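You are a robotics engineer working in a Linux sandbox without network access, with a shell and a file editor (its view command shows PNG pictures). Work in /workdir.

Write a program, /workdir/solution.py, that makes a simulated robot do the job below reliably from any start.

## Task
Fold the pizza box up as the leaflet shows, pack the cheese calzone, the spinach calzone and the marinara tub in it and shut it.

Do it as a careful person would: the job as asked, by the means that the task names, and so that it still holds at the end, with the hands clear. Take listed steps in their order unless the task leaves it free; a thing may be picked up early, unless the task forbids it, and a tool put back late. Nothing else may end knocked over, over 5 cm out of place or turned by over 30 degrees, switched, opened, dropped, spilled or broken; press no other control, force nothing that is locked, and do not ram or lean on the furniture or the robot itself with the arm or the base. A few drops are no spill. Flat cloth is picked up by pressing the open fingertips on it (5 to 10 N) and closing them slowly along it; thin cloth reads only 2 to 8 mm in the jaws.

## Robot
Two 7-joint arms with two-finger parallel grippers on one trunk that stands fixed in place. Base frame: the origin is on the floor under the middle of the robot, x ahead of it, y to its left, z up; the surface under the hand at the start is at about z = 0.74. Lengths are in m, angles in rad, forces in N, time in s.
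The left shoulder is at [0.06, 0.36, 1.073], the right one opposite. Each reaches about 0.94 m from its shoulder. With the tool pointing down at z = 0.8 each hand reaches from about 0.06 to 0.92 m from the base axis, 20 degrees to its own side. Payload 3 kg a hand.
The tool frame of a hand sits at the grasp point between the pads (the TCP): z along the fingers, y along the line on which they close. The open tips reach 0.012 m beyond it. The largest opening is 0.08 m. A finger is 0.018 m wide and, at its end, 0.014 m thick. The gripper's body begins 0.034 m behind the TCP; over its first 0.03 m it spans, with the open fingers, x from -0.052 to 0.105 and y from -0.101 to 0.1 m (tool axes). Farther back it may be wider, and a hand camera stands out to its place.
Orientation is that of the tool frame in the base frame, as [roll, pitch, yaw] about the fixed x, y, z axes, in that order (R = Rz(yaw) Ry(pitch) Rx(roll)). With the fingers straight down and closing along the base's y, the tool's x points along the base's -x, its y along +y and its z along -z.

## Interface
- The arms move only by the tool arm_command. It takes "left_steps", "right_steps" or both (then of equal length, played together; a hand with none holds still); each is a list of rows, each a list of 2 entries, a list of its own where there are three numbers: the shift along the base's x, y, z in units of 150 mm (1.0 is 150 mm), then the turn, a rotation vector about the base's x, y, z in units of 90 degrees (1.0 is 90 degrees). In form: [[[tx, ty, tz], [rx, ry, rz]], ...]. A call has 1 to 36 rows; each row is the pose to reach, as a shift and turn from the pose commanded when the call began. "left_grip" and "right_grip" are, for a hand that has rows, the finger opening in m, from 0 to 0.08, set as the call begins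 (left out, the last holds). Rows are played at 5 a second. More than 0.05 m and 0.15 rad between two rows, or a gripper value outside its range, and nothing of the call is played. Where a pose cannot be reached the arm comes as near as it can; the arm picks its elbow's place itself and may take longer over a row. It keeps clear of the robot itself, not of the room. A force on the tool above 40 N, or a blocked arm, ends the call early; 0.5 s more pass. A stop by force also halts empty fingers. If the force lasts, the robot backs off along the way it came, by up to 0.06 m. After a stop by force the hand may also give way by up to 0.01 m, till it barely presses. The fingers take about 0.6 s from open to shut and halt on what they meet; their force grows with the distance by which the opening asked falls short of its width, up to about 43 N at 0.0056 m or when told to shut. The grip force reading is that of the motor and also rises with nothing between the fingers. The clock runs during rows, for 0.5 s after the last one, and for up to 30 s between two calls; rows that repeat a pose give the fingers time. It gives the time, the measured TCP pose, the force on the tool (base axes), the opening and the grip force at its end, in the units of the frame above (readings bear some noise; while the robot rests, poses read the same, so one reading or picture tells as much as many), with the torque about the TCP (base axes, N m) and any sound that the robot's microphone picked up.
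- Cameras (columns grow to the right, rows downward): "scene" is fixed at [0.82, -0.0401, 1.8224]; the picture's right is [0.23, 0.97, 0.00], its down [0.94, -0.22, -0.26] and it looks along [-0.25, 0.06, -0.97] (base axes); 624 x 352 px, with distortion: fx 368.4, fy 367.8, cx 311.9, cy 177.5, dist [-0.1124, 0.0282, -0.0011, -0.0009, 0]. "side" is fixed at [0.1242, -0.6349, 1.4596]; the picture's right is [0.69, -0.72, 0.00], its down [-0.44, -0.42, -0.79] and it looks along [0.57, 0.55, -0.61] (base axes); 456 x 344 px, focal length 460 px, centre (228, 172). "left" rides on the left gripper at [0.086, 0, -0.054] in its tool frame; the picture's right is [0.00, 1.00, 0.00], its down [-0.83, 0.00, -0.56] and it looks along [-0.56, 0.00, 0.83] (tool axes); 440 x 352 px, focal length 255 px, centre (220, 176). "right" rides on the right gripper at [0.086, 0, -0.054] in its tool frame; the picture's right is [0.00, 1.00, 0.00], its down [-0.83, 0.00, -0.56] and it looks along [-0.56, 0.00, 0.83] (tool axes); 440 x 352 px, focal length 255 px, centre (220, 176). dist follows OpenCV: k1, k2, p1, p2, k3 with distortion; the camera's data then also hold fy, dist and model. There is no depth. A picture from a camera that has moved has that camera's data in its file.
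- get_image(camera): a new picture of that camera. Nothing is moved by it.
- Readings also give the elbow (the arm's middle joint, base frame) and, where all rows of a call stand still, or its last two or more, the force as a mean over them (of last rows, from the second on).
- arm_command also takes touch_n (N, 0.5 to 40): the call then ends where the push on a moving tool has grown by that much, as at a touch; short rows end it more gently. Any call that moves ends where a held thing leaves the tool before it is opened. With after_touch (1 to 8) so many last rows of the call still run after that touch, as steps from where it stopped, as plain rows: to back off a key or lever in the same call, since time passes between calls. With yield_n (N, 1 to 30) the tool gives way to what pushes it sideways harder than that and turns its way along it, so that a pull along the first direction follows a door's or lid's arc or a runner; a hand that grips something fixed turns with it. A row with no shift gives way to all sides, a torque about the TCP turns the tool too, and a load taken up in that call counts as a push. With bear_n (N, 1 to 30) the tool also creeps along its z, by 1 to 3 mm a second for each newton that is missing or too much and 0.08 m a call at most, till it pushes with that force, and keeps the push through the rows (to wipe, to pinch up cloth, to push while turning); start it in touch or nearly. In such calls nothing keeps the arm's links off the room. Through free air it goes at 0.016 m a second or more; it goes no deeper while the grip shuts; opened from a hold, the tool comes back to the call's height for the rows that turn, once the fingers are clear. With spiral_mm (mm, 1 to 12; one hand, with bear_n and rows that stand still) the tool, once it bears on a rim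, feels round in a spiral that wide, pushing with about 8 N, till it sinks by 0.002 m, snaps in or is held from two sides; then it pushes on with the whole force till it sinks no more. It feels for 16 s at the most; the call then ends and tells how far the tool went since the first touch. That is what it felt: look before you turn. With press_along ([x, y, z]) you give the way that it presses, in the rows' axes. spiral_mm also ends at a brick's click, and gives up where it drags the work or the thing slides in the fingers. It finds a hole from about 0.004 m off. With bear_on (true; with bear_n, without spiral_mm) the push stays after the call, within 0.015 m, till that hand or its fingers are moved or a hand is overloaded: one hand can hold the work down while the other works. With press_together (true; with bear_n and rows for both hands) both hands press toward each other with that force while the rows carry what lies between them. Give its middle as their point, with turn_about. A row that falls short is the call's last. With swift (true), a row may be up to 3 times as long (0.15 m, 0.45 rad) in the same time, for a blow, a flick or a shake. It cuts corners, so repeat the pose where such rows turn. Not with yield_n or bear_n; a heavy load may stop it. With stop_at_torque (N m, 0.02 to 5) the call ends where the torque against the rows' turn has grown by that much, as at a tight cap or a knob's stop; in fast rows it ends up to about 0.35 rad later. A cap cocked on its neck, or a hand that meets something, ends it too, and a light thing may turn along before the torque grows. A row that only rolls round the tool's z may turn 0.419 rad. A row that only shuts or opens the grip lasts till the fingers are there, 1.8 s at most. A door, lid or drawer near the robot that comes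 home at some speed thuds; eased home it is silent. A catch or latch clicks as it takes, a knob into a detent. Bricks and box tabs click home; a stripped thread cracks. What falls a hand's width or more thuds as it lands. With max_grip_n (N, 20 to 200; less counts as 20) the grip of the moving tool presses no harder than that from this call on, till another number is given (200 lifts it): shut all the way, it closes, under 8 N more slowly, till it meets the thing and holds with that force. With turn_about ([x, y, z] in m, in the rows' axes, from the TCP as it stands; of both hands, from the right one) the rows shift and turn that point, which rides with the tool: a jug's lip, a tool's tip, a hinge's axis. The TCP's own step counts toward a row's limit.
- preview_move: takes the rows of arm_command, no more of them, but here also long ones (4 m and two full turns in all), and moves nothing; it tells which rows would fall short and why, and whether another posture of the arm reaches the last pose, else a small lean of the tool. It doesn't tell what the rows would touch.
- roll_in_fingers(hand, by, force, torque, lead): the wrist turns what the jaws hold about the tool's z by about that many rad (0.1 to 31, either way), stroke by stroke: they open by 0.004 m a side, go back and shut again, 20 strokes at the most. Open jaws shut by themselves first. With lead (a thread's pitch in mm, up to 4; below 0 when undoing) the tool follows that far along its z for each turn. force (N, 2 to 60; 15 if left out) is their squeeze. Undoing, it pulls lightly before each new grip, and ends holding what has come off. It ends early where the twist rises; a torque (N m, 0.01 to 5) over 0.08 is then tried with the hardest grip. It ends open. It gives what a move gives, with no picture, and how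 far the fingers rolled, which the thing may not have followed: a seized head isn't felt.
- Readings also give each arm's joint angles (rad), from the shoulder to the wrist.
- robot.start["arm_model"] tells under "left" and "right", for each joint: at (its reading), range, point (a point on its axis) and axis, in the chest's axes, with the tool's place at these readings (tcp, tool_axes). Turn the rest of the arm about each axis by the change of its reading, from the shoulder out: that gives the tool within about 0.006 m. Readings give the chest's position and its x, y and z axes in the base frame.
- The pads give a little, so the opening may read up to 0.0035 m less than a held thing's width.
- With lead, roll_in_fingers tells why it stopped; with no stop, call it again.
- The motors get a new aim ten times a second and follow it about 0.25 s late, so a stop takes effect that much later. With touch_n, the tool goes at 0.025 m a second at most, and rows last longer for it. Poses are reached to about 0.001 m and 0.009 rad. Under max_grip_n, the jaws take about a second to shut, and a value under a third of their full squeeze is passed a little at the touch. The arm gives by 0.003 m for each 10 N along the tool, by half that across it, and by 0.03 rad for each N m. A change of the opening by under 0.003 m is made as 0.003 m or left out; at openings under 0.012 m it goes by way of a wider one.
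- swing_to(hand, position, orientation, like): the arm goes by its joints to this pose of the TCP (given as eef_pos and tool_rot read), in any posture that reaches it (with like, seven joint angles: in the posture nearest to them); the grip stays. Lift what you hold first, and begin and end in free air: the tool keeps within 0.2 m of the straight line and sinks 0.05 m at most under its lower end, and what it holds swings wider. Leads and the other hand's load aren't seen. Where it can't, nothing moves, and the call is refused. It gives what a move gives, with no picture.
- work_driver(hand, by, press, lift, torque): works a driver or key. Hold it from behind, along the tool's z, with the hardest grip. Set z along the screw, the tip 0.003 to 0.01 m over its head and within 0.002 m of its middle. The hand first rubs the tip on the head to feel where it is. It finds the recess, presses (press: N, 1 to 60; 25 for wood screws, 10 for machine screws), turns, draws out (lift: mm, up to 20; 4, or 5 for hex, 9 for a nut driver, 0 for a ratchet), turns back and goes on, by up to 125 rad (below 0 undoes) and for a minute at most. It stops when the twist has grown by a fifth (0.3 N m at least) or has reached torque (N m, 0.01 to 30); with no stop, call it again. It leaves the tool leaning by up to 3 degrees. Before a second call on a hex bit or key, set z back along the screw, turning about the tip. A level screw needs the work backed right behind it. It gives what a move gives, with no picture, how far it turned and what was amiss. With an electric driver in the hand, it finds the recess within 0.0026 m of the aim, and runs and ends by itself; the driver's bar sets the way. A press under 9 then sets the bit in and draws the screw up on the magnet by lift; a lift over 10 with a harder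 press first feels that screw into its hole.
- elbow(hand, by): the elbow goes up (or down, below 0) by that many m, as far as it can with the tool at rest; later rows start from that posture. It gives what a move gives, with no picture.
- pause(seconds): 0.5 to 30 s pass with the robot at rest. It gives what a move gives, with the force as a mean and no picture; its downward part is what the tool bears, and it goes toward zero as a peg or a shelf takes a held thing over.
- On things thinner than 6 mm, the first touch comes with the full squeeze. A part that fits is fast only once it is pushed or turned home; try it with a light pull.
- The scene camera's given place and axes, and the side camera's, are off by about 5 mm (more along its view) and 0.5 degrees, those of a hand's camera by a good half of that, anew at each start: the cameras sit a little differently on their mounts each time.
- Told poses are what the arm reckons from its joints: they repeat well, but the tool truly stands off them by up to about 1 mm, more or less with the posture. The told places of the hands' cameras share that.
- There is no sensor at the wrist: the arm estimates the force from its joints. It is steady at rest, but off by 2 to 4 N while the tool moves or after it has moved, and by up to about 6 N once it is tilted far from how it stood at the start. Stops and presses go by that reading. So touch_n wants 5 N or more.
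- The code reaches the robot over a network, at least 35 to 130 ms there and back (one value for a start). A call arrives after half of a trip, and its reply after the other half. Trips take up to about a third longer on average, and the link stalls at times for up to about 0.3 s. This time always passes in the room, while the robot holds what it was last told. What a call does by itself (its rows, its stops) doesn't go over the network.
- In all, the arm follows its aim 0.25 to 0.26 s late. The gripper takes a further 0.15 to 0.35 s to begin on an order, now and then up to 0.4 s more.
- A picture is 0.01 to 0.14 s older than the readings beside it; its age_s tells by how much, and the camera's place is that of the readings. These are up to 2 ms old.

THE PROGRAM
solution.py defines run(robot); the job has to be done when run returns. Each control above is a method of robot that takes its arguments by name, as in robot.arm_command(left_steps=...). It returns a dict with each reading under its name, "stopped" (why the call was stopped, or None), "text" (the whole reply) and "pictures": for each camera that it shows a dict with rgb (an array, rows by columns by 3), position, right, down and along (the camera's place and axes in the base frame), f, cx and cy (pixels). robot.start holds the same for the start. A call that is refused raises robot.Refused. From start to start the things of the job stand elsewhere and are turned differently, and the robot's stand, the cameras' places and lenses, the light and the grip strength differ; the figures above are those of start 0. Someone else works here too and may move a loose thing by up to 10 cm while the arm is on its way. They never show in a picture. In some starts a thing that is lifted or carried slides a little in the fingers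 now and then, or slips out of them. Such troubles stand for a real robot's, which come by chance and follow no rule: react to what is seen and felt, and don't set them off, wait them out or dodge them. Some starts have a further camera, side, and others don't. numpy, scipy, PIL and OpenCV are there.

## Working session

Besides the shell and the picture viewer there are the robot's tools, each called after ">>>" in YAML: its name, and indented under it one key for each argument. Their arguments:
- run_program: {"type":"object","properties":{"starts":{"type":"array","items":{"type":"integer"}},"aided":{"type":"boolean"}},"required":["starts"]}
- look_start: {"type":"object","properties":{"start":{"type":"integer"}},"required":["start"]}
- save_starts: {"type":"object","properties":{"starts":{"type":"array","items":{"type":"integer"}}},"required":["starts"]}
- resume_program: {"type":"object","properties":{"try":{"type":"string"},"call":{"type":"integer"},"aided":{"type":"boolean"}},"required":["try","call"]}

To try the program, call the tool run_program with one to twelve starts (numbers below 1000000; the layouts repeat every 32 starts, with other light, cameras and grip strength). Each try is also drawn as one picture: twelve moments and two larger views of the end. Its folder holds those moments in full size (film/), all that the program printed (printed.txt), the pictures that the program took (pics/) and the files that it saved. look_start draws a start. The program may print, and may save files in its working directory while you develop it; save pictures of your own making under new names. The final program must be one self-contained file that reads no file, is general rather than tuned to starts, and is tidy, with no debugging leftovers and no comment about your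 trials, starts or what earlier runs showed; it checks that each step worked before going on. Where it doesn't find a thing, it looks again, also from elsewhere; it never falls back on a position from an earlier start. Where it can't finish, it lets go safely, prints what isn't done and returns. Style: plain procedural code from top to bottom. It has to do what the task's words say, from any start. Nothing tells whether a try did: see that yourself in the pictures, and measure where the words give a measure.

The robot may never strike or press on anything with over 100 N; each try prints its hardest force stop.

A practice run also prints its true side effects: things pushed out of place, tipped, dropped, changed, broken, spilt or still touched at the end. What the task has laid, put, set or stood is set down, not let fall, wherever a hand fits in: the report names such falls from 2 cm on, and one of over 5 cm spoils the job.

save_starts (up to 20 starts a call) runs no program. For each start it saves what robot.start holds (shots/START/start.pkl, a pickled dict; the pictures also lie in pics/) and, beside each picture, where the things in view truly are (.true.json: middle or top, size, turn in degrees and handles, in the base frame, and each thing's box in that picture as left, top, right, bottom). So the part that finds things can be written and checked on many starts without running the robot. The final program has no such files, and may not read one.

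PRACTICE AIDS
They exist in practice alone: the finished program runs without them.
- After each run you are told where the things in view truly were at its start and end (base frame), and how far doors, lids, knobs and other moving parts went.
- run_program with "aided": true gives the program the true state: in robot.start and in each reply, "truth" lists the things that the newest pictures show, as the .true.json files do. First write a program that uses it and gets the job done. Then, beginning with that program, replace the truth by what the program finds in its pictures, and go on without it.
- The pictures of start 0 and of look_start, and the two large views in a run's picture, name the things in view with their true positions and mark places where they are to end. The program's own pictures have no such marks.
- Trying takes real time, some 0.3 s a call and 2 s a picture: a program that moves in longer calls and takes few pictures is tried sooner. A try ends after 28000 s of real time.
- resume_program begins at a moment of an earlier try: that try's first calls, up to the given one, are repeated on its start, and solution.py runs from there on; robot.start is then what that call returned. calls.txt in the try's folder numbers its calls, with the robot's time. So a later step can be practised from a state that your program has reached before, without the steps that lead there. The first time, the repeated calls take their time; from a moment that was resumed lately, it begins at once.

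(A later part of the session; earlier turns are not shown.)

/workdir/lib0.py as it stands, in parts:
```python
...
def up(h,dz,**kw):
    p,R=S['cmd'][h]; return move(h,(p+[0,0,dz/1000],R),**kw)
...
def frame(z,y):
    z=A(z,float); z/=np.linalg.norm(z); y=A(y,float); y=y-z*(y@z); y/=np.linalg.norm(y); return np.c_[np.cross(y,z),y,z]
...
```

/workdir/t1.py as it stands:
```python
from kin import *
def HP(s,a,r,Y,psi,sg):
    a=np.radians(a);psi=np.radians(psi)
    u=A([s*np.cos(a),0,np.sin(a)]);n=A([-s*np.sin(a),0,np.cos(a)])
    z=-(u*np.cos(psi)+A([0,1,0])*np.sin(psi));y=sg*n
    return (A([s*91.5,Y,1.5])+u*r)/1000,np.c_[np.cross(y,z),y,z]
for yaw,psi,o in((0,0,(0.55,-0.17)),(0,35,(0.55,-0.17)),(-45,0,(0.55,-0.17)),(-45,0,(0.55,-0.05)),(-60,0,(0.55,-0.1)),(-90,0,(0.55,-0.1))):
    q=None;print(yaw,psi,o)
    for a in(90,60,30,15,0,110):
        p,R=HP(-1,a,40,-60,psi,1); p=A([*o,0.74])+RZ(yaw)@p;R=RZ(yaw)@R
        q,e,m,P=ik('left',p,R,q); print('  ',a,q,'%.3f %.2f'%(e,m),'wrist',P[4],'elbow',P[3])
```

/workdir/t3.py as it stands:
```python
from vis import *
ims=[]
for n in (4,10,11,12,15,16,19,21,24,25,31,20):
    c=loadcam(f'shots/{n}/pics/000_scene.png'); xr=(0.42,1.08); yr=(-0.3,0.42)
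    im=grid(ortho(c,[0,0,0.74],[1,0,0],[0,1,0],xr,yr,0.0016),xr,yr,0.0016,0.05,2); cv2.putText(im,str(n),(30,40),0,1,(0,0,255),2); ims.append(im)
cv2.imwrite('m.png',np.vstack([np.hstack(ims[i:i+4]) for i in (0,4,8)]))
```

```bash
cd /workdir; for r in 030 031 032 035; do echo "## $r"; cat runs/${r}_start27/log.txt | sed -e "s/ T([^)]*)//g" -e "s/'//g" -e 's/left lid wing: [0-9.]*,\? \?//' -e 's/[LR]\(front\|side\): [0-9.]*,\? \?//g' -e 's/\(inner wall\|front wall\): [0-9.]*,\? \?//g' -e 's/ F([^)]*) op[0-9./]* \([rR]\)(/ \1(/;' | cut -c1-200 | grep -v '^{' ; done
```

```text
## 030
[1]  L(0.5 -86.2 54.7) r(-0.6 -285.2 191.7) F(-0.7 -1.8 -1.7) op2.5/31.8  
[2]  L(0.5 -85.9 134.3) r(-0.3 -285.3 191.5) F(-0.3 -1.5 -1.6) op2.5/31.8  
[3] look {lid flap: 4.3, back wall: 27.0, Rback: 83.4, Lback: 82.6, lid: 7.3, Llid wing: 0.8, wall top: 85.3, } [([0.531, -0.076, 0.753], 159.0, 6)]
(array([ 0.9341,  0.6148, -0.242 ,  2.2031,  0.4162,  0.1021, -0.0236]), np.float64(2.1709252446310592e-05), np.float64(0.6780787132258496)) [0.565, 0.686, 0.382, 1.648, -0.316, 0.873, -0.85]
[4]  L(-30.8 93.5 79.8) r(-0.5 -303.1 191.6) F(-0.8 -1.5 -1.5) op2.5/32.2  
[5]  L(-30.3 92.8 36.9) r(-0.5 -303.2 191.6) F(-0.7 -1.7 -1.4) op2.5/32.3  
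[6]  L(-30.3 92.4 37.3) r(-0.6 -302.7 191.1) F(-1.0 -0.2 -3.0) op2.5/31.8  
[7] look {lid flap: 2.1, wall top: 83.5, lid: 9.9, Llid wing: 0.8, Rback: 83.0, Lback: 82.8, back wall: 28.7} [([0.53, -0.079, 0.75], 159.0, 4)]
[8]  L(-30.4 93.9 36.8) r(-0.5 -286.9 192.0) F(-1.4 -2.9 -1.2) op2.5/32.0  
[9] look {lid flap: -2.4, wall top: 80.6, lid: 11.0, Llid wing: 0.8, Rback: 84.4, Lback: 84.4, back wall: 36.1} [([0.525, -0.092, 0.743], 159.0, 1)]
[10]  l(-24.0 94.4 37.2) R(-0.2 -198.1 251.0) F(-2.0 -2.6 -1.5) op2.5/31.7  
[11] look {wall top: 80.5, lid: 12.9, Llid wing: 0.8, Rback: 86.9, back wall: 57.3, Lback: 86.9} [([0.525, -0.093, 0.744], 159.0, 1)]
[12]  l(-24.1 94.6 37.7) R(-0.1 -59.3 268.1) F(1.3 -2.6 -0.4) op2.7/31.8  
[13] look {wall top: 80.4, lid: 11.2, Llid wing: 0.8, Rback: 89.6, back wall: 89.2, Lback: 89.6} [([0.525, -0.093, 0.744], 159.0, 1)]
[14]  l(-24.2 94.2 37.5) R(-0.1 -303.3 174.4) F(-0.1 -0.7 -0.4) op2.5/32.2  
[15] look {wall top: 80.2, Llid wing: 0.8, Rback: 84.9, Lback: 84.9, back wall: 40.3} [([0.524, -0.093, 0.743], 159.0, 1)]
[16]  l(-24.3 94.5 37.3) R(-0.6 -248.6 169.1) F(3.0 -1.8 -1.0) op2.7/32.1  
[17] look {lid flap: 111.4, wall top: 79.7, lid: 1.9, Llid wing: 0.8, Rback: 84.6, back wall: 38.9, Lback: 84.6} [([0.524, -0.093, 0.743], 159.0, 1)]
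[18] look {lid flap: 111.3, wall top: 79.7, lid: 1.8, Llid wing: 0.7, Rback: 84.6, back wall: 39.0, Lback: 84.6} [([0.523, -0.093, 0.742], 159.0, 1)]
[19]  l(-24.3 94.0 37.3) R(-0.8 -272.2 186.0) F(-0.1 -1.1 -1.7) op2.7/32.3  
[20]  l(-24.1 94.5 37.1) R(-0.2 -272.1 186.0) F(-1.1 -0.2 -2.3) op39.7/0.0  
[21]  l(-24.0 94.2 37.0) R(-0.5 -260.6 251.8) F(0.6 -1.7 -1.9) op39.7/0.1  
[22] look {wall top: 79.5, lid flap: 60.5, lid: -0.7, Rback: 84.0, Llid wing: 0.7, Lback: 84.0, back wall: 35.6} [([0.523, -0.093, 0.742], 159.0, 0)]
[23] park l(-24.1 94.8 37.2) R(79.7 -512.5 309.6) F(-1.1 -0.7 -1.1) op39.7/0.1  
[24] look {wall top: 79.5, Rback: 84.0, Lback: 84.0, back wall: 35.3, lid flap: 60.5, lid: -0.8, Llid wing: 0.7} [([0.523, -0.093, 0.742], 159.0, 0)]
[25]  L(-30.4 92.4 38.0) r(570.0 -130.4 309.6) F(0.8 -0.8 -1.4) op39.7/0.1  
[26]  L(-30.4 92.3 37.1) r(570.0 -130.4 309.6) F(0.7 -0.8 -1.3) op39.7/0.0  
[27]  L(-30.4 92.3 37.1) r(570.0 -130.4 309.6) F(0.7 -0.7 -1.4) op39.7/0.0  
[28]  L(-30.3 92.7 146.8) r(569.9 -130.2 309.5) F(0.8 -1.0 -1.4) op39.7/0.0  
[29] look {wall top: 78.9, Rback: 83.8, Lback: 83.7, back wall: 34.2, lid: -0.9} [([0.549, -0.03, 0.741], 90.0, 0)]
[30] look {wall top: 78.9, Rback: 83.8, Lback: 83.7, back wall: 34.2, lid: -0.9} [([0.549, -0.03, 0.741], 90.0, 0)]
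left 0 [(array([-0.5803,  0.6657,  0.7065,  2.7372,  1.6409,  1.1638,  2.0011]), np.float64(6.834365241341639e-05), np.float64(0.07583529048187909)), (array([ 0.3105,  0.1251,  0.2291,  2.6526,  1.227
left 1 [(array([-0.2827,  0.5506,  0.4651,  2.7418,  1.7191,  1.3496, -1.1226]), np.float64(3.500322972817601e-05), np.float64(0.2950845928042609)), (array([ 0.537 ,  0.1223,  0.0036,  2.6509,  1.2458
right 0 [(array([-0.0162,  0.4801,  0.0411,  2.7713,  1.5928,  1.554 , -1.0991]), np.float64(3.420321153232647e-05), np.float64(0.26561183817304146)), (array([ 0.4189,  0.0701, -0.0388,  2.7239,  1.12
right 1 [(array([-0.0423,  0.4805,  0.0637,  2.7715,  1.588 ,  1.543 ,  2.0421]), np.float64(7.285877394000616e-05), np.float64(0.03482438524542664)), (array([ 0.2528,  0.07  ,  0.1264,  2.7251,  1.11
## 031
[1] look {wall top: 78.9, Rback: 83.8, Lback: 83.7, back wall: 34.2, lid: -0.9} [([0.549, -0.03, 0.741], 90.0, 0)]
[2]  L(-199.7 -100.0 259.7) r(570.3 -129.2 309.4) F(1.0 -1.3 -1.6) op39.7/0.1  
[3] swing left (-198.3 -153.0 174.1) want [ 0.3   0.04 -0.13  2.57  0.97  1.19 -0.27] got [ 0.21  0.04 -0.03  2.57  0.97  1.19 -0.27] 
[4] swing right (198.6 -199.2 204.6) want [ 0.05 -0.18 -0.04  2.72  0.82  1.29 -0.27] got [ 0.02 -0.18 -0.01  2.72  0.83  1.3  -0.28] 
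[5]  L(-175.4 -214.9 81.6) R(174.5 -261.6 111.9) F(1.8 1.4 -2.7) op49.8/0.1  
[6] look {Llid wing: 0.7, Rback: 83.8, lid: -0.9, lid flap: 60.5, back wall: 34.2, Lback: 83.7, wall top: 78.9} [([0.549, -0.03, 0.741], 90.0, 0)]
[7] look {Llid wing: 0.7, Rback: 83.8, lid: -0.9, lid flap: 60.5, back wall: 34.2, Lback: 83.7, wall top: 78.9} [([0.549, -0.03, 0.741], 90.0, 0)]
[8]  L(-115.4 -216.0 81.1) R(114.9 -260.5 111.6) F(1.6 1.1 -2.1) op49.8/0.0  
[9]  L(-115.3 -216.0 81.2) R(115.2 -261.0 111.4) F(1.2 1.1 -1.9) op2.5/32.1  
[10] (115, 20) L(-75.4 -200.8 102.9) R(113.2 -254.8 119.8) F(0.4 1.5 -3.9) op2.7/32.3  
[11] look {Rlid wing: 114.3, Llid wing: 17.9, lid flap: 60.5, Rback: 83.5, back wall: 33.5, Lback: 83.5, wall top: 78.9, } [([0.551, -0.031, 0.742], 90.0, 0)]
[12] (55, 55) L(-103.5 -202.3 100.6) R(103.3 -247.4 131.1) F(3.0 -0.6 -1.3) op2.5/31.8  
[13] look {Rlid wing: 56.2, Llid wing: 53.1, lid flap: 60.5, Rback: 83.4, back wall: 33.3, Lback: 83.4, wall top: 78.9, } [([0.551, -0.029, 0.742], 90.0, 1)]
[14] (50, 112) L(-105.6 -203.1 99.2) R(76.6 -245.9 133.4) F(1.8 0.8 0.0) op2.5/32.0  
[15] look {Rlid wing: 50.7, Llid wing: 110.7, lid flap: 60.5, Rback: 83.5, back wall: 33.2, Lback: 83.4, wall top: 78.9, } [([0.55, -0.03, 0.742], 90.0, 0)]
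[16] (55, 55) L(-103.7 -202.3 100.6) R(102.8 -247.9 130.7) F(-1.1 0.5 -2.4) op2.5/32.1  
[17] look {Rlid wing: 55.3, Llid wing: 54.7, lid flap: 60.5, Rback: 83.5, back wall: 33.5, Lback: 83.5, wall top: 78.9, } [([0.55, -0.03, 0.742], 90.0, 0)]
[18]  L(-103.6 -202.4 100.6) R(102.9 -248.0 130.7) F(-0.1 -0.3 -1.5) op39.7/0.1  
[19]  L(-155.9 -161.5 162.3) R(154.6 -207.2 192.4) F(0.0 -1.0 -1.3) op39.7/0.0  
[20] park l(-155.2 -161.6 162.0) R(570.1 -128.6 309.7) F(0.4 -1.1 -1.4) op39.7/0.0  
[21] look {Rlid wing: 54.8, Rback: 83.5, lid: -0.6, lid flap: 60.5, back wall: 33.6, Lback: 83.5, Llid wing: 54.7, wall top: 78.9, } [([0.55, -0.031, 0.741], 90.0, 0)]
[22]  L(-155.1 -162.1 212.1) r(569.9 -128.4 309.8) F(1.5 -0.4 -1.7) op39.7/0.1  
[23] swing left (-224.1 -47.5 179.9) want [ 0.28  0.02  0.08  2.48 -0.    0.64  1.64] got [0.32 0.02 0.04 2.48 0.   0.64 1.63] 
[24] look {Rlid wing: 54.8, Rback: 83.5, back wall: 33.6, wall top: 78.9, lid: -0.6, Lback: 83.5, lid flap: 60.5, } [([0.55, -0.031, 0.741], 90.0, 0)]
[25]  L(-224.0 -46.3 59.8) r(569.9 -128.6 310.0) F(1.4 -0.3 -1.1) op39.7/0.1  
[26] look {Rback: 83.5, Rlid wing: 54.8, back wall: 33.6, wall top: 78.9, lid: -0.6, Lback: 83.5, lid flap: 60.5} [([0.55, -0.031, 0.741], 90.0, 0)]
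[27]  L(-223.8 -46.6 20.1) r(569.9 -128.7 310.0) F(1.6 -0.5 -1.2) op39.7/0.0  
[28]  L(-223.7 -46.7 20.0) r(569.9 -128.6 309.9) F(1.6 -0.4 -1.3) op39.7/0.1  
[29] look {Rback: 83.5, Rlid wing: 54.8, back wall: 33.6, wall top: 78.9, lid: -0.6, Lback: 83.5, lid flap: 60.5} [([0.55, -0.031, 0.741], 90.0, 0)]
[30]  L(-223.8 -46.7 20.0) r(569.9 -128.6 309.9) F(1.6 -0.4 -1.3) op39.7/0.0  
[31] look {Rback: 83.5, Rlid wing: 54.8, back wall: 33.6, wall top: 78.9, lid: -0.6, Lback: 83.5, lid flap: 60.5} [([0.55, -0.031, 0.741], 90.0, 0)]
[32]  L(-223.8 -46.7 20.0) r(569.9 -128.6 309.9) F(1.6 -0.5 -1.4) op39.7/0.1  
[33] look {Rback: 83.5, Rlid wing: 54.8, back wall: 33.6, wall top: 78.9, lid: -0.6, Lback: 83.5, lid flap: 60.5} [([0.55, -0.031, 0.741], 90.0, 0)]
[34]  L(-223.8 -46.7 20.0) r(569.9 -128.6 309.9) F(1.5 -0.5 -1.3) op39.7/0.0  
[35] look {Rback: 83.5, Rlid wing: 54.8, back wall: 33.6, wall top: 78.9, lid: -0.6, Lback: 83.5, lid flap: 60.5} [([0.55, -0.031, 0.741], 90.0, 0)]
[36]  L(-223.8 -46.7 34.9) r(569.9 -128.5 309.9) F(1.6 -0.5 -1.4) op39.7/0.0  
[37] look {Rback: 83.5, Rlid wing: 54.8, back wall: 33.6, wall top: 78.9, lid: -0.6, Lback: 83.5, lid flap: 60.5} [([0.55, -0.031, 0.741], 90.0, 0)]
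[38]  L(-223.8 -46.4 19.9) r(569.8 -128.6 310.0) F(1.6 -0.8 -1.5) op39.7/0.1  
[39]  L(-223.7 -46.4 20.0) r(569.9 -128.6 309.9) F(1.6 -0.6 -1.6) op39.7/0.1  
[40]  L(-223.3 -46.9 79.3) r(569.9 -128.3 309.8) F(1.6 -0.4 -1.9) op39.7/0.0  
[41] look {Rback: 83.5, Rlid wing: 54.8, back wall: 33.6, wall top: 78.9, lid: -0.6, Lback: 83.5, lid flap: 60.5} [([0.55, -0.031, 0.741], 90.0, 0)]
## 032
[1] look {Rback: 83.5, Rlid wing: 54.8, back wall: 33.6, wall top: 78.9, lid: -0.6, Lback: 83.5, } [([0.55, -0.031, 0.741], 90.0, 0)]
[2]  L(-224.7 -47.6 120.2) F(0.8 2.1 1.5) op69.7/0.1  
[3]  L(-224.7 -47.3 21.4) F(1.4 2.8 1.5) op69.7/0.0  
[4]  L(-225.1 -46.9 21.3) F(1.0 2.5 1.6) op45.6/4.7  
[5]  L(-225.3 -46.8 105.8) F(-1.1 1.1 0.0) op45.6/4.5  
[6]  L(-41.9 -26.5 109.5) F(-2.0 1.4 1.7) op45.6/3.8  
[7]  L(-42.0 -26.2 33.1) F(-1.5 2.2 1.6) op45.6/4.4  
[8]  L(-42.0 -25.9 24.7) F(-0.9 1.4 1.4) op45.6/4.5  
[9]  L(-42.1 -26.0 24.7) F(-0.9 1.4 2.2) op53.6/0.1  
[10]  L(-42.0 -25.8 114.2) F(-0.3 2.8 0.9) op53.6/0.1  
[11] look {back wall: 33.5, Rlid wing: 54.8} [([0.55, -0.028, 0.741], 90.0, 0)]
[12]  L(-185.0 138.1 120.1) F(0.4 1.3 1.1) op69.5/0.1  
[13]  L(-184.9 138.3 22.0) F(-0.1 1.2 2.2) op69.5/0.0  
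[14]  L(-185.1 138.3 21.8) F(-0.4 1.1 1.9) op40.9/21.3 stopped in row 4 (left hand): the held thing left the tool;  
[15]  L(-185.0 137.9 106.0) F(-0.1 2.0 1.4) op44.3/0.0  
[16]  L(42.2 -26.4 108.7) F(-0.4 2.6 0.0) op44.3/0.0  
[17]  L(42.1 -25.9 32.7) F(0.3 1.7 1.1) op44.3/0.0  
[18]  L(41.9 -26.5 24.1) F(0.1 2.3 1.7) op44.3/0.1  
[19]  L(41.9 -26.4 24.2) F(0.1 2.4 1.7) op53.3/0.1  
[20]  L(41.4 -26.2 114.2) F(1.1 0.7 0.9) op53.3/0.0  
[21] look {back wall: 32.9, Llid wing: 54.7} [([0.55, -0.035, 0.741], 90.0, 0)]
[22]  L(-64.5 220.3 119.5) F(-0.2 1.5 0.8) op70.3/0.0  
[23]  L(-63.9 220.6 23.8) F(-1.1 1.3 1.5) op70.3/0.0  
[24]  L(-63.9 220.6 23.9) F(-1.0 1.5 1.2) op52.7/18.7  
[25]  L(-64.3 220.9 107.8) F(-0.3 1.9 0.7) op52.7/18.9  
[26]  L(-0.5 49.9 112.2) F(-1.4 -0.5 0.4) op52.7/19.0  
[27]  L(0.6 50.0 36.3) F(0.2 1.4 1.1) op52.7/19.3  
[28]  L(0.2 49.3 27.4) F(0.4 1.7 1.0) op52.7/18.5  
[29]  L(0.1 49.3 27.4) F(0.4 1.7 1.5) op59.6/0.1  
[30]  L(-0.5 49.6 117.0) F(-0.8 1.1 2.5) op59.6/0.0  
[31] look {back wall: 32.9, lid: -1.3} [([0.55, -0.035, 0.741], 90.0, 0)]
[32]  L(-149.9 -0.0 220.0) r(568.6 -129.3 309.8) F(1.9 -1.2 -0.8) op39.7/0.1  
[33] swing left (-215.6 -230.9 123.8) want [ 0.31 -0.17  0.06  2.97  1.58  0.73 -2.64] got [ 0.3  -0.18  0.07  2.98  1.58  0.73 -2.64] 
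[34] swing right (214.4 -230.2 124.1) want [ 0.17 -0.21 -0.07  3.01  1.33  0.79 -2.66] got [ 0.2  -0.22 -0.09  3.01  1.32  0.79 -2.65] 
[35]  L(-139.2 -229.9 123.7) R(140.5 -230.9 122.8) F(1.9 -0.9 -1.6) op0.0/24.7  
[36] look {Llid wing: 54.7, Rlid wing: 54.8, lid: -1.3, lid flap: 60.5, back wall: 32.9} [([0.55, -0.035, 0.741], 90.0, 0)]
[37]  L(-106.4 -216.7 137.0) R(107.1 -217.2 136.2) F(3.2 -1.4 -1.7) op0.0/24.2  
[38] look {Llid wing: 87.1, Rlid wing: 85.0, lid flap: 60.5, back wall: 34.9} [([0.551, -0.033, 0.741], 90.0, 0)]
[39]  L(-106.8 -59.4 178.2) R(108.0 -59.8 177.3) F(1.5 -1.2 -0.7) op0.0/24.9  
[40] look {Rlid wing: 85.4, Llid wing: 85.0, lid: 6.8, lid flap: 60.5, back wall: 80.2} [([0.555, -0.032, 0.741], 90.0, 0)]
[41]  L(-106.8 -5.3 145.3) R(108.0 -6.0 145.2) F(1.7 -1.3 -0.1) op0.0/24.3  
[42] look {Llid wing: 85.1, Rlid wing: 85.7, lid: 19.2, lid flap: 60.5, back wall: 90.5} [([0.556, -0.031, 0.741], 90.0, 0)]
[43]  L(-98.7 5.0 134.2) R(99.5 4.0 133.4) F(4.2 -1.1 0.9) op0.0/25.6  
[44] look {Llid wing: 95.8, Rlid wing: 96.3, lid: 26.2, lid flap: 60.5, back wall: 90.3} [([0.557, -0.032, 0.741], 90.0, 0)]
[45] look {Llid wing: 95.8, Rlid wing: 96.3, lid: 26.2, lid flap: 60.5, back wall: 90.3} [([0.557, -0.032, 0.741], 90.0, 0)]
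[46]  L(-98.5 28.1 81.6) R(99.7 27.3 81.1) F(3.4 -1.3 0.1) op0.0/24.5  
[47] look {Rlid wing: 96.6, Llid wing: 95.6, lid: 55.3, lid flap: 60.5, back wall: 90.5} [([0.555, -0.031, 0.741], 90.0, 0)]
[48] look {Rlid wing: 96.4, Llid wing: 95.6, lid: 55.4, lid flap: 60.5, back wall: 90.5} [([0.555, -0.031, 0.741], 90.0, 0)]
[49]  L(-114.0 28.5 81.6) R(115.0 28.2 81.5) F(-0.3 -0.5 -0.7) op0.0/24.8  
[50] look {Rlid wing: 86.5, Llid wing: 86.5, lid: 55.2, lid flap: 60.5, back wall: 90.4} [([0.555, -0.031, 0.741], 90.0, 0)]
[51] look {Rlid wing: 86.5, Llid wing: 86.5, lid: 55.2, lid flap: 60.5, back wall: 90.4} [([0.555, -0.031, 0.741], 90.0, 0)]
[52] look {Rlid wing: 86.5, Llid wing: 86.5, lid: 55.2, lid flap: 60.5, back wall: 90.4} [([0.555, -0.031, 0.741], 90.0, 0)]
## 035
[1]  L(-205.0 -12.8 152.9) R(205.2 -14.8 152.4) F(1.7 -0.7 -2.1) op0.0/25.2  
[2] swing right (120.3 -149.7 200.1) want [ 0.2  -0.22  0.36  2.69  0.13  0.67  0.45] got [ 0.17 -0.23  0.4   2.69  0.14  0.67  0.45] 
[3] swing left (-99.6 110.4 230.0) want [-0.08  0.7   0.68  1.44 -0.32  1.33 -2.52] got [-0.07  0.7   0.67  1.44 -0.31  1.33 -2.52] 
[4]  l(-100.3 109.4 230.2) R(30.0 -120.0 47.1) F(0.1 -2.3 -1.1) op0.0/24.8  
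[5]  l(-100.3 109.6 230.0) R(29.9 -108.3 46.9) F(-1.0 -2.3 -1.1) op0.0/25.0  
[6]  L(-30.6 23.5 156.5) r(30.0 -108.1 46.9) F(-0.0 -1.1 -1.2) op0.0/24.9  
[7] look {back wall: 90.4, lid flap: 60.5, lid: 55.5, Rlid wing: 86.6, Llid wing: 86.5, wall top: 78.9, } [([0.555, -0.031, 0.741], 90.0, 0)]
[8]  L(-30.0 45.5 118.1) r(29.9 -108.3 46.9) F(-0.1 -1.3 -1.1) op0.0/24.7  
[9] look {back wall: 90.4, lid flap: 60.5, lid: 71.3, wall top: 78.9, Rlid wing: 87.2, Llid wing: 87.2} [([0.556, -0.032, 0.741], 90.0, 0)]
[10]  L(-30.6 100.2 124.6) r(29.9 -108.3 47.0) F(-0.0 -0.4 -0.9) op0.0/24.8  
[11] look {back wall: 90.4, lid flap: 60.5, wall top: 78.9, lid: 71.3, Llid wing: 87.2, Rlid wing: 87.2} [([0.556, -0.032, 0.741], 90.0, 0)]
[12]  L(-30.8 88.0 108.9) r(29.9 -109.5 46.8) F(1.1 -4.2 -0.5) op0.0/24.6  
[13] look {lid flap: 94.3, back wall: 89.8, wall top: 78.9, lid: 72.1, Rlid wing: 87.2, Llid wing: 87.2} [([0.552, -0.025, 0.741], 94.0, 0)]
[14] look {lid flap: 94.3, back wall: 89.8, wall top: 78.9, lid: 72.1, Rlid wing: 87.2, Llid wing: 87.2} [([0.552, -0.025, 0.741], 94.0, 0)]
[15]  L(-30.1 93.7 74.5) r(29.7 -109.2 47.0) F(1.0 -3.2 -0.1) op0.0/24.9  
[16] look {lid flap: 96.5, wall top: 78.9, back wall: 90.4, lid: 78.1, Rlid wing: 87.5, Llid wing: 87.4} [([0.552, -0.025, 0.741], 94.0, 0)]
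[17] look {lid flap: 96.5, wall top: 78.9, back wall: 90.4, lid: 78.1, Rlid wing: 87.5, Llid wing: 87.4} [([0.552, -0.025, 0.741], 94.0, 0)]
[18]  L(-30.3 105.4 76.7) r(29.6 -108.1 47.1) F(0.4 -0.5 -0.4) op0.0/25.0  
[19]  L(-30.0 105.6 121.2) r(29.6 -108.0 46.9) F(0.5 -0.3 -0.6) op0.0/25.0  
[20] look {back wall: 90.4, lid flap: 96.3, wall top: 78.9, lid: 78.1, Llid wing: 87.5, Rlid wing: 87.5} [([0.553, -0.025, 0.741], 94.0, 0)]
[21]  L(-30.6 62.2 94.3) r(29.4 -108.4 47.1) F(0.8 -0.2 -0.3) op0.0/25.1  
[22]  L(-30.3 64.6 67.8) r(29.6 -108.2 47.1) F(0.6 -0.2 -0.3) op0.0/25.1  
[23] look {wall top: 78.9, back wall: 90.4, lid flap: 90.1, lid: 90.2, Rlid wing: 87.9, Llid wing: 87.9} [([0.553, -0.025, 0.741], 94.0, 0)]
[24]  L(-30.8 64.5 63.5) r(29.6 -108.2 47.1) F(0.6 -0.3 -0.3) op0.0/24.8 stopped in row 1 (left hand): touch  
[25] look {wall top: 79.0, back wall: 90.4, lid flap: 88.6, lid: 91.6, Rlid wing: 88.0, Llid wing: 88.0} [([0.553, -0.025, 0.741], 94.0, 0)]
[26]  L(-30.5 65.5 142.9) r(29.6 -108.0 46.9) F(0.8 -0.5 -0.3) op0.0/25.1  
[27] look {back wall: 89.9, wall top: 79.0, lid: 92.1, lid flap: 88.1, Llid wing: 88.0, Rlid wing: 88.0} [([0.553, -0.025, 0.741], 94.0, 0)]
[28]  l(-30.3 65.4 143.0) R(29.4 -125.1 46.9) F(0.3 1.3 -1.4) op0.0/24.5  
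[29]  l(-30.2 65.4 143.1) R(30.0 -124.8 166.5) F(0.6 -0.8 -2.5) op0.0/24.8  
[30] look {wall top: 79.0, lid: 92.1, lid flap: 88.1, back wall: 89.9, Rlid wing: 88.0, Llid wing: 88.0} [([0.553, -0.025, 0.741], 94.0, 0)]
[31] look {wall top: 79.0, lid: 92.1, lid flap: 88.1, back wall: 89.9, Rlid wing: 88.0, Llid wing: 88.0} [([0.553, -0.025, 0.741], 94.0, 0)]
[32] look {wall top: 79.0, lid: 92.1, lid flap: 88.1, back wall: 89.9, Rlid wing: 88.0, Llid wing: 88.0} [([0.553, -0.025, 0.741], 94.0, 0)]
```

```bash
mkdir -p /workdir/src /workdir/old; cd /workdir; mv stage*.py t1.py t2.py t3.py e1.py old/
cat > src/a_base.py <<'E'
"""Fold a pizza box from its flat blank, pack two calzones and a tub of sauce in it and shut it.

A pose is a pair (position, axes) in the base frame, in metres. Places on the box are given in
millimetres in the box's own frame: its origin lies under the middle of the box's floor, Y points
to the front wall and Z up. Angles are in degrees.
"""
import itertools

import cv2
import numpy as np
from scipy.spatial.transform import Rotation

HANDS = ('left', 'right')
OTHER = {'left': 'right', 'right': 'left'}
SIDE_OF = {'left': -1, 'right': 1}      # the side of the box (sign of X) on which each hand works
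NAME_OF = {-1: 'right', 1: 'left'}      # those sides as seen from the front of the box
TABLE_Z = 0.74
DOWN = np.diag([-1.0, 1.0, -1.0])       # fingers down, camera toward the robot
CAMERA_AT = np.array([0.086, 0.0, -0.054])
CAMERA_TILT = 34.0
SET_TIME = 35                           # seconds for which a fold is held so that its crease sets
TRIES = 3

state = {}                              # the robot, its last readings and all that has been found


class Setback(Exception):
    """A step did not go as it should."""


# ---------------------------------------------------------------- geometry

def vec(*values):
    return np.array(values, float)


def unit(v):
    return np.asarray(v, float) / np.linalg.norm(v)


def cos_sin(angle):
    return np.cos(np.radians(angle)), np.sin(np.radians(angle))


def turn(axis, angle):
    """Rotation matrix about an axis."""
    x, y, z = unit(axis)
    c, s = cos_sin(angle)
    cross = np.array([[0, -z, y], [z, 0, -x], [-y, x, 0]])
    return np.eye(3) + s * cross + (1 - c) * cross @ cross


def yawed(angle):
    return turn((0, 0, 1), angle)


def wrap(angle):
    return (angle + 180) % 360 - 180


def rotation_between(start, end):
    return Rotation.from_matrix(end @ start.T).as_rotvec()


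def tool_axes(fingers, closing):
    """Tool axes with the fingers pointing one way and closing along another."""
    z = unit(fingers)
    y = unit(closing - z * np.dot(closing, z))
    return np.column_stack([np.cross(y, z), y, z])


def leaning(lean, camera):
    """Fingers down and closing along X; the camera is toward Y (1) or -Y (-1), the hand leans that way."""
    c, s = cos_sin(lean)
    return tool_axes((0, -camera * s, -c), vec(camera, 0, 0))


def box_point(point):
    x, y, yaw = state['box']
    return vec(x, y, TABLE_Z) + yawed(yaw) @ np.asarray(point, float) / 1000


def on_box(point, axes):
    return box_point(point), yawed(state['box'][2]) @ axes


def turned_about(pose, point, axis, angle):
    """The pose turned about a line that is given in the box's frame."""
    centre, rotation = box_point(point), turn(yawed(state['box'][2]) @ axis, angle)
    return centre + rotation @ (pose[0] - centre), rotation @ pose[1]


def raised(pose, mm):
    return pose[0] + vec(0, 0, mm / 1000), pose[1]


def backed(pose, mm):
    return pose[0] - pose[1][:, 2] * mm / 1000, pose[1]


def sweep(start, end, step):
    """Values from just after start to end, no farther apart than step."""
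    count = int(np.ceil(np.max(np.abs(np.subtract(end, start))) / step))
    return np.linspace(start, end, max(count, 1) + 1)[1:]


# ---------------------------------------------------------------- arm kinematics

def arm_at(hand, joints):
    """Tool pose, and a point and the axis of each joint, for these joint angles."""
    start = state['robot'].start
    model = start['arm_model'][hand]
    place, axes = np.array(start['chest position']), np.array(start['chest axes']).T
    points, directions = [], []
    for angle, zero, point, axis in zip(joints, model['at'], np.array(model['point']), model['axis']):
        points.append(place + axes @ point)
        directions.append(axes @ unit(axis))
        axes = axes @ turn(axis, np.degrees(angle - zero))
        place = points[-1] - axes @ point
    tool = place + axes @ model['tcp'], axes @ np.array(model['tool_axes']).T
    return tool, np.array(points), np.array(directions)


def solve_arm(hand, pose, joints):
    """Joint angles for a pose, found from the given ones, and their least room to a limit (rad).

    The room is below zero where the pose is missed."""
    low, high = np.array(state['robot'].start['arm_model'][hand]['range']).T
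    for _ in range(80):
        tool, points, directions = arm_at(hand, joints)
        miss = np.r_[pose[0] - tool[0], 0.3 * rotation_between(tool[1], pose[1])]
        jacobian = np.vstack([np.cross(directions, tool[0] - points).T, 0.3 * directions.T])
        inverse = jacobian.T @ np.linalg.inv(jacobian @ jacobian.T + 1e-4 * np.eye(6))
        change = inverse @ miss
        change *= min(1, 0.3 / (np.abs(change).max() + 1e-9))
        off_middle = (2 * joints - low - high) / (high - low)
        change -= (np.eye(7) - inverse @ jacobian) @ (0.1 * off_middle ** 3)
        joints, before = np.clip(joints + change, low, high), joints
        if np.abs(joints - before).max() < 3e-3:
            break
    if np.linalg.norm(miss) > 0.002:
        return joints, -np.linalg.norm(miss)
    return joints, np.minimum(joints - low, high - joints).min()


def posture(hand, pose):
    """The elbow-up posture that reaches a pose best, as solve_arm gives it."""
    seeds = [vec(0.2, 0.1, 0.1, 2.0, 0.0, 1.1, roll) for roll in (-2.8, -0.8, 1.2)]
    return max((solve_arm(hand, pose, seed) for seed in seeds), key=lambda found: found[1])


def can_follow(hand, poses):
    """Whether the arm can pass through the poses with room to spare in every joint."""
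    joints, room = posture(hand, poses[0])
    for pose in poses[1:]:
        if room < 0.12:
            break
        joints, room = solve_arm(hand, pose, joints)
    return room >= 0.12


# ---------------------------------------------------------------- moving

def measured(hand):
    reply = state['reply']
    return np.array(reply[hand + '_eef_pos']), Rotation.from_euler('xyz', reply[hand + '_tool_rot']).as_matrix()


def aim(hand):
    return state['aim'][hand]


def opening(hand):
    return state['reply'][hand + '_opening'] * 1000


def rows_through(paths, step, twist):
    """Split the hands' paths into equally many poses, at most step (m) and twist (rad) apart."""
    rows = {hand: [] for hand in paths}
    last = {hand: aim(hand) for hand in paths}
    for index in range(max(len(path) for path in paths.values())):
        goal = {hand: path[min(index, len(path) - 1)] for hand, path in paths.items()}
        moves = {hand: (goal[hand][0] - last[hand][0], rotation_between(last[hand][1], goal[hand][1]))
                 for hand in paths}
        longest = max(max(np.linalg.norm(shift) / step, np.linalg.norm(spin) / twist) for shift, spin in moves.values())
        for hand, (shift, spin) in moves.items():
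            for part in sweep(0, 1, 1 / max(longest, 1)):
                axes = Rotation.from_rotvec(part * spin).as_matrix() @ last[hand][1]
                rows[hand].append((last[hand][0] + part * shift, axes))
        last = goal
    return rows


def play(paths, step=0.04, twist=0.14, may_stop=False, **options):
    """Take one hand or both through their poses. Returns whether the move was stopped on its way."""
    rows = rows_through(paths, step, twist)
    for first in range(0, len(next(iter(rows.values()))), 36):
        for hand in paths:
            place, axes = aim(hand)
            options[hand + '_steps'] = [
                [((row[0] - place) / 0.15).tolist(), (rotation_between(axes, row[1]) / (np.pi / 2)).tolist()]
                for row in rows[hand][first:first + 36]]
        reply = state['reply'] = state['robot'].arm_command(**options)
        state['clicks'] += sum(line.count('click') for line in reply['text'].splitlines() if line.startswith('heard'))
        short = [hand for hand in paths if hand + ' hand out of reach' in reply['text']]
        for hand in HANDS:
            if reply['stopped'] or hand in short:
                state['aim'][hand] = measured(hand)
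            elif hand in paths:
                state['aim'][hand] = rows[hand][first:first + 36][-1]
        if reply['stopped']:
            if may_stop or 'touch_n' in options:
                return True
            raise Setback(reply['stopped'])
        if short and not may_stop:
            raise Setback(f'the {short[0]} hand fell short')
    return False


def move(hand, *poses, width=None, **options):
    """Take one hand through poses; width is the opening (mm) to set on the way."""
    if width is not None:
        options[hand + '_grip'] = width / 1000
    return play({hand: list(poses)}, **options)


def grip(hand, width, rows=3, **options):
    move(hand, *[aim(hand)] * rows, width=width, may_stop=True, **options)


def pinch(hand, what, thickness=3):
    """Shut the fingers on card and make sure that it is between them."""
    grip(hand, 0, rows=4)
    still_pinched(hand, what, thickness)


def still_pinched(hand, what, thickness=3):
    if not 0.5 * thickness < opening(hand) < thickness + 3:
        raise Setback(f'the {what} is not in the fingers')


def wait(seconds):
    for start in np.arange(0, seconds, 30):
        state['reply'] = state['robot'].pause(seconds=float(min(30, seconds - start)))


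def travel(hand, pose):
    """Swing through free air to a pose, rising first if the hand is low."""
    low = (TABLE_Z + 0.18 - aim(hand)[0][2]) * 1000
    if low > 5:
        move(hand, raised(aim(hand), low), may_stop=True)
    reply = state['reply'] = state['robot'].swing_to(
        hand=hand, position=pose[0].tolist(), orientation=Rotation.from_matrix(pose[1]).as_euler('xyz').tolist(),
        like=posture(hand, pose)[0].tolist())
    for each in HANDS if reply['stopped'] else [hand]:
        state['aim'][each] = measured(each)
    if reply['stopped']:
        raise Setback(reply['stopped'])


def park(hand):
    """Put a hand out of the way, high and to its own side."""
    place = vec(0.42, 0.5, 1.05) if hand == 'left' else vec(0.42, -0.6, 1.05)
    if np.linalg.norm(aim(hand)[0] - place) > 0.02:
        travel(hand, (place, yawed(60 * SIDE_OF[hand]) @ DOWN))

E
python3 - <<'E'
import pickle,glob
print([n for n in range(32) for k in ('left','right') if 'dist' in pickle.load(open(f'/workdir/shots/{n}/start.pkl','rb'))['pictures'][k]])
print(sorted({(pickle.load(open(f'/workdir/shots/{n}/start.pkl','rb'))['pictures']['left']['f']) for n in range(32)}))
s=pickle.load(open(f'/workdir/shots/3/start.pkl','rb')); print(s['arm_model']['left'], s['chest axes'])
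E
grep -h -i "heard\|out of reach" /workdir/runs/02[5-9]*/full.txt | sort | uniq -c | head; grep -h -B1 -A3 "left the tool" /workdir/runs/032*/full.txt | head -12;  cat /workdir/runs/035_start27/calls.txt | head -5; cat /workdir/runs/035_start27/printed.txt | head
```

```text
[]
[254.8]
{'at': [0.28868, -0.15359, 0.09198, 2.30401, 0.01658, 0.99135, 0.37036], 'range': [[-2.86234, 2.86234], [-1.72788, 1.72788], [-2.86234, 2.86234], [0.10472, 3.03687], [-2.86234, 2.86234], [-0.57596, 3.12414], [-3.64774, 2.07694]], 'point': [[0.06, 0.36, 0.0], [0.06, 0.36, 0.0], [0.0137, 0.3738, 0.3123], [0.0893, 0.3434, 0.3248], [0.4304, 0.2095, 0.1833], [0.4304, 0.2095, 0.1833], [0.5123, 0.1776, 0.0762]], 'axis': [[0.0, 0.0, -1.0], [0.2847, 0.9586, 0.0], [0.1466, -0.0435, -0.9882], [0.3706, 0.9287, 0.014], [-0.7795, 0.3027, 0.5483], [0.3621, 0.9321, 0.0002], [0.0008, -0.0005, 1.0]], 'slides': [False, False, False, False, False, False, False], 'tcp': [0.5122, 0.1777, -0.0238], 'tool_axes': [[-1.0, 0.0002, 0.0008], [0.0002, 1.0, 0.0005], [-0.0008, 0.0005, -1.0]]} [[1.0, 0.0004, 0.0], [-0.0004, 1.0, 0.0], [0.0, 0.0, 1.0]]
      1 heard: click, click
      1 left hand out of reach, approached as far as the arm can: row 1 (row 1: the arm would meet the other arm; short by 0.013 m and 0.122 rad)
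      1 left hand out of reach, approached as far as the arm can: row 1 (row 1: the arm would meet the other arm; short by 0.033 m and 0.0 rad)
      1 left hand out of reach, approached as far as the arm can: row 3 (row 3: the arm would meet the other arm; short by 0.019 m and 0.0 rad)
      1 right hand out of reach, approached as far as the arm can: row 1 (row 1: the arm would meet the other arm; short by 0.017 m and 0.07 rad)
      1 right hand out of reach, approached as far as the arm can: row 3 (row 3: the arm would meet the other arm; short by 0.017 m and 0.07 rad)
chest axes: [[1.0, 0.0, 0.0], [0.0, 1.0, 0.0], [0.0, 0.0, 1.0]]
stopped in row 4 (left hand): the held thing left the tool; the commanded pose is now the measured one
15 t: 790.0
left_eef_pos: [0.6879, 0.154, 0.846]
left_tool_rot: [3.141, 0.002, 1.796]
1 2.9 s arm_command
2 6.1 s arm_command
3 7.0 s arm_command
4 8.3 s arm_command
5 9.0 s arm_command
```

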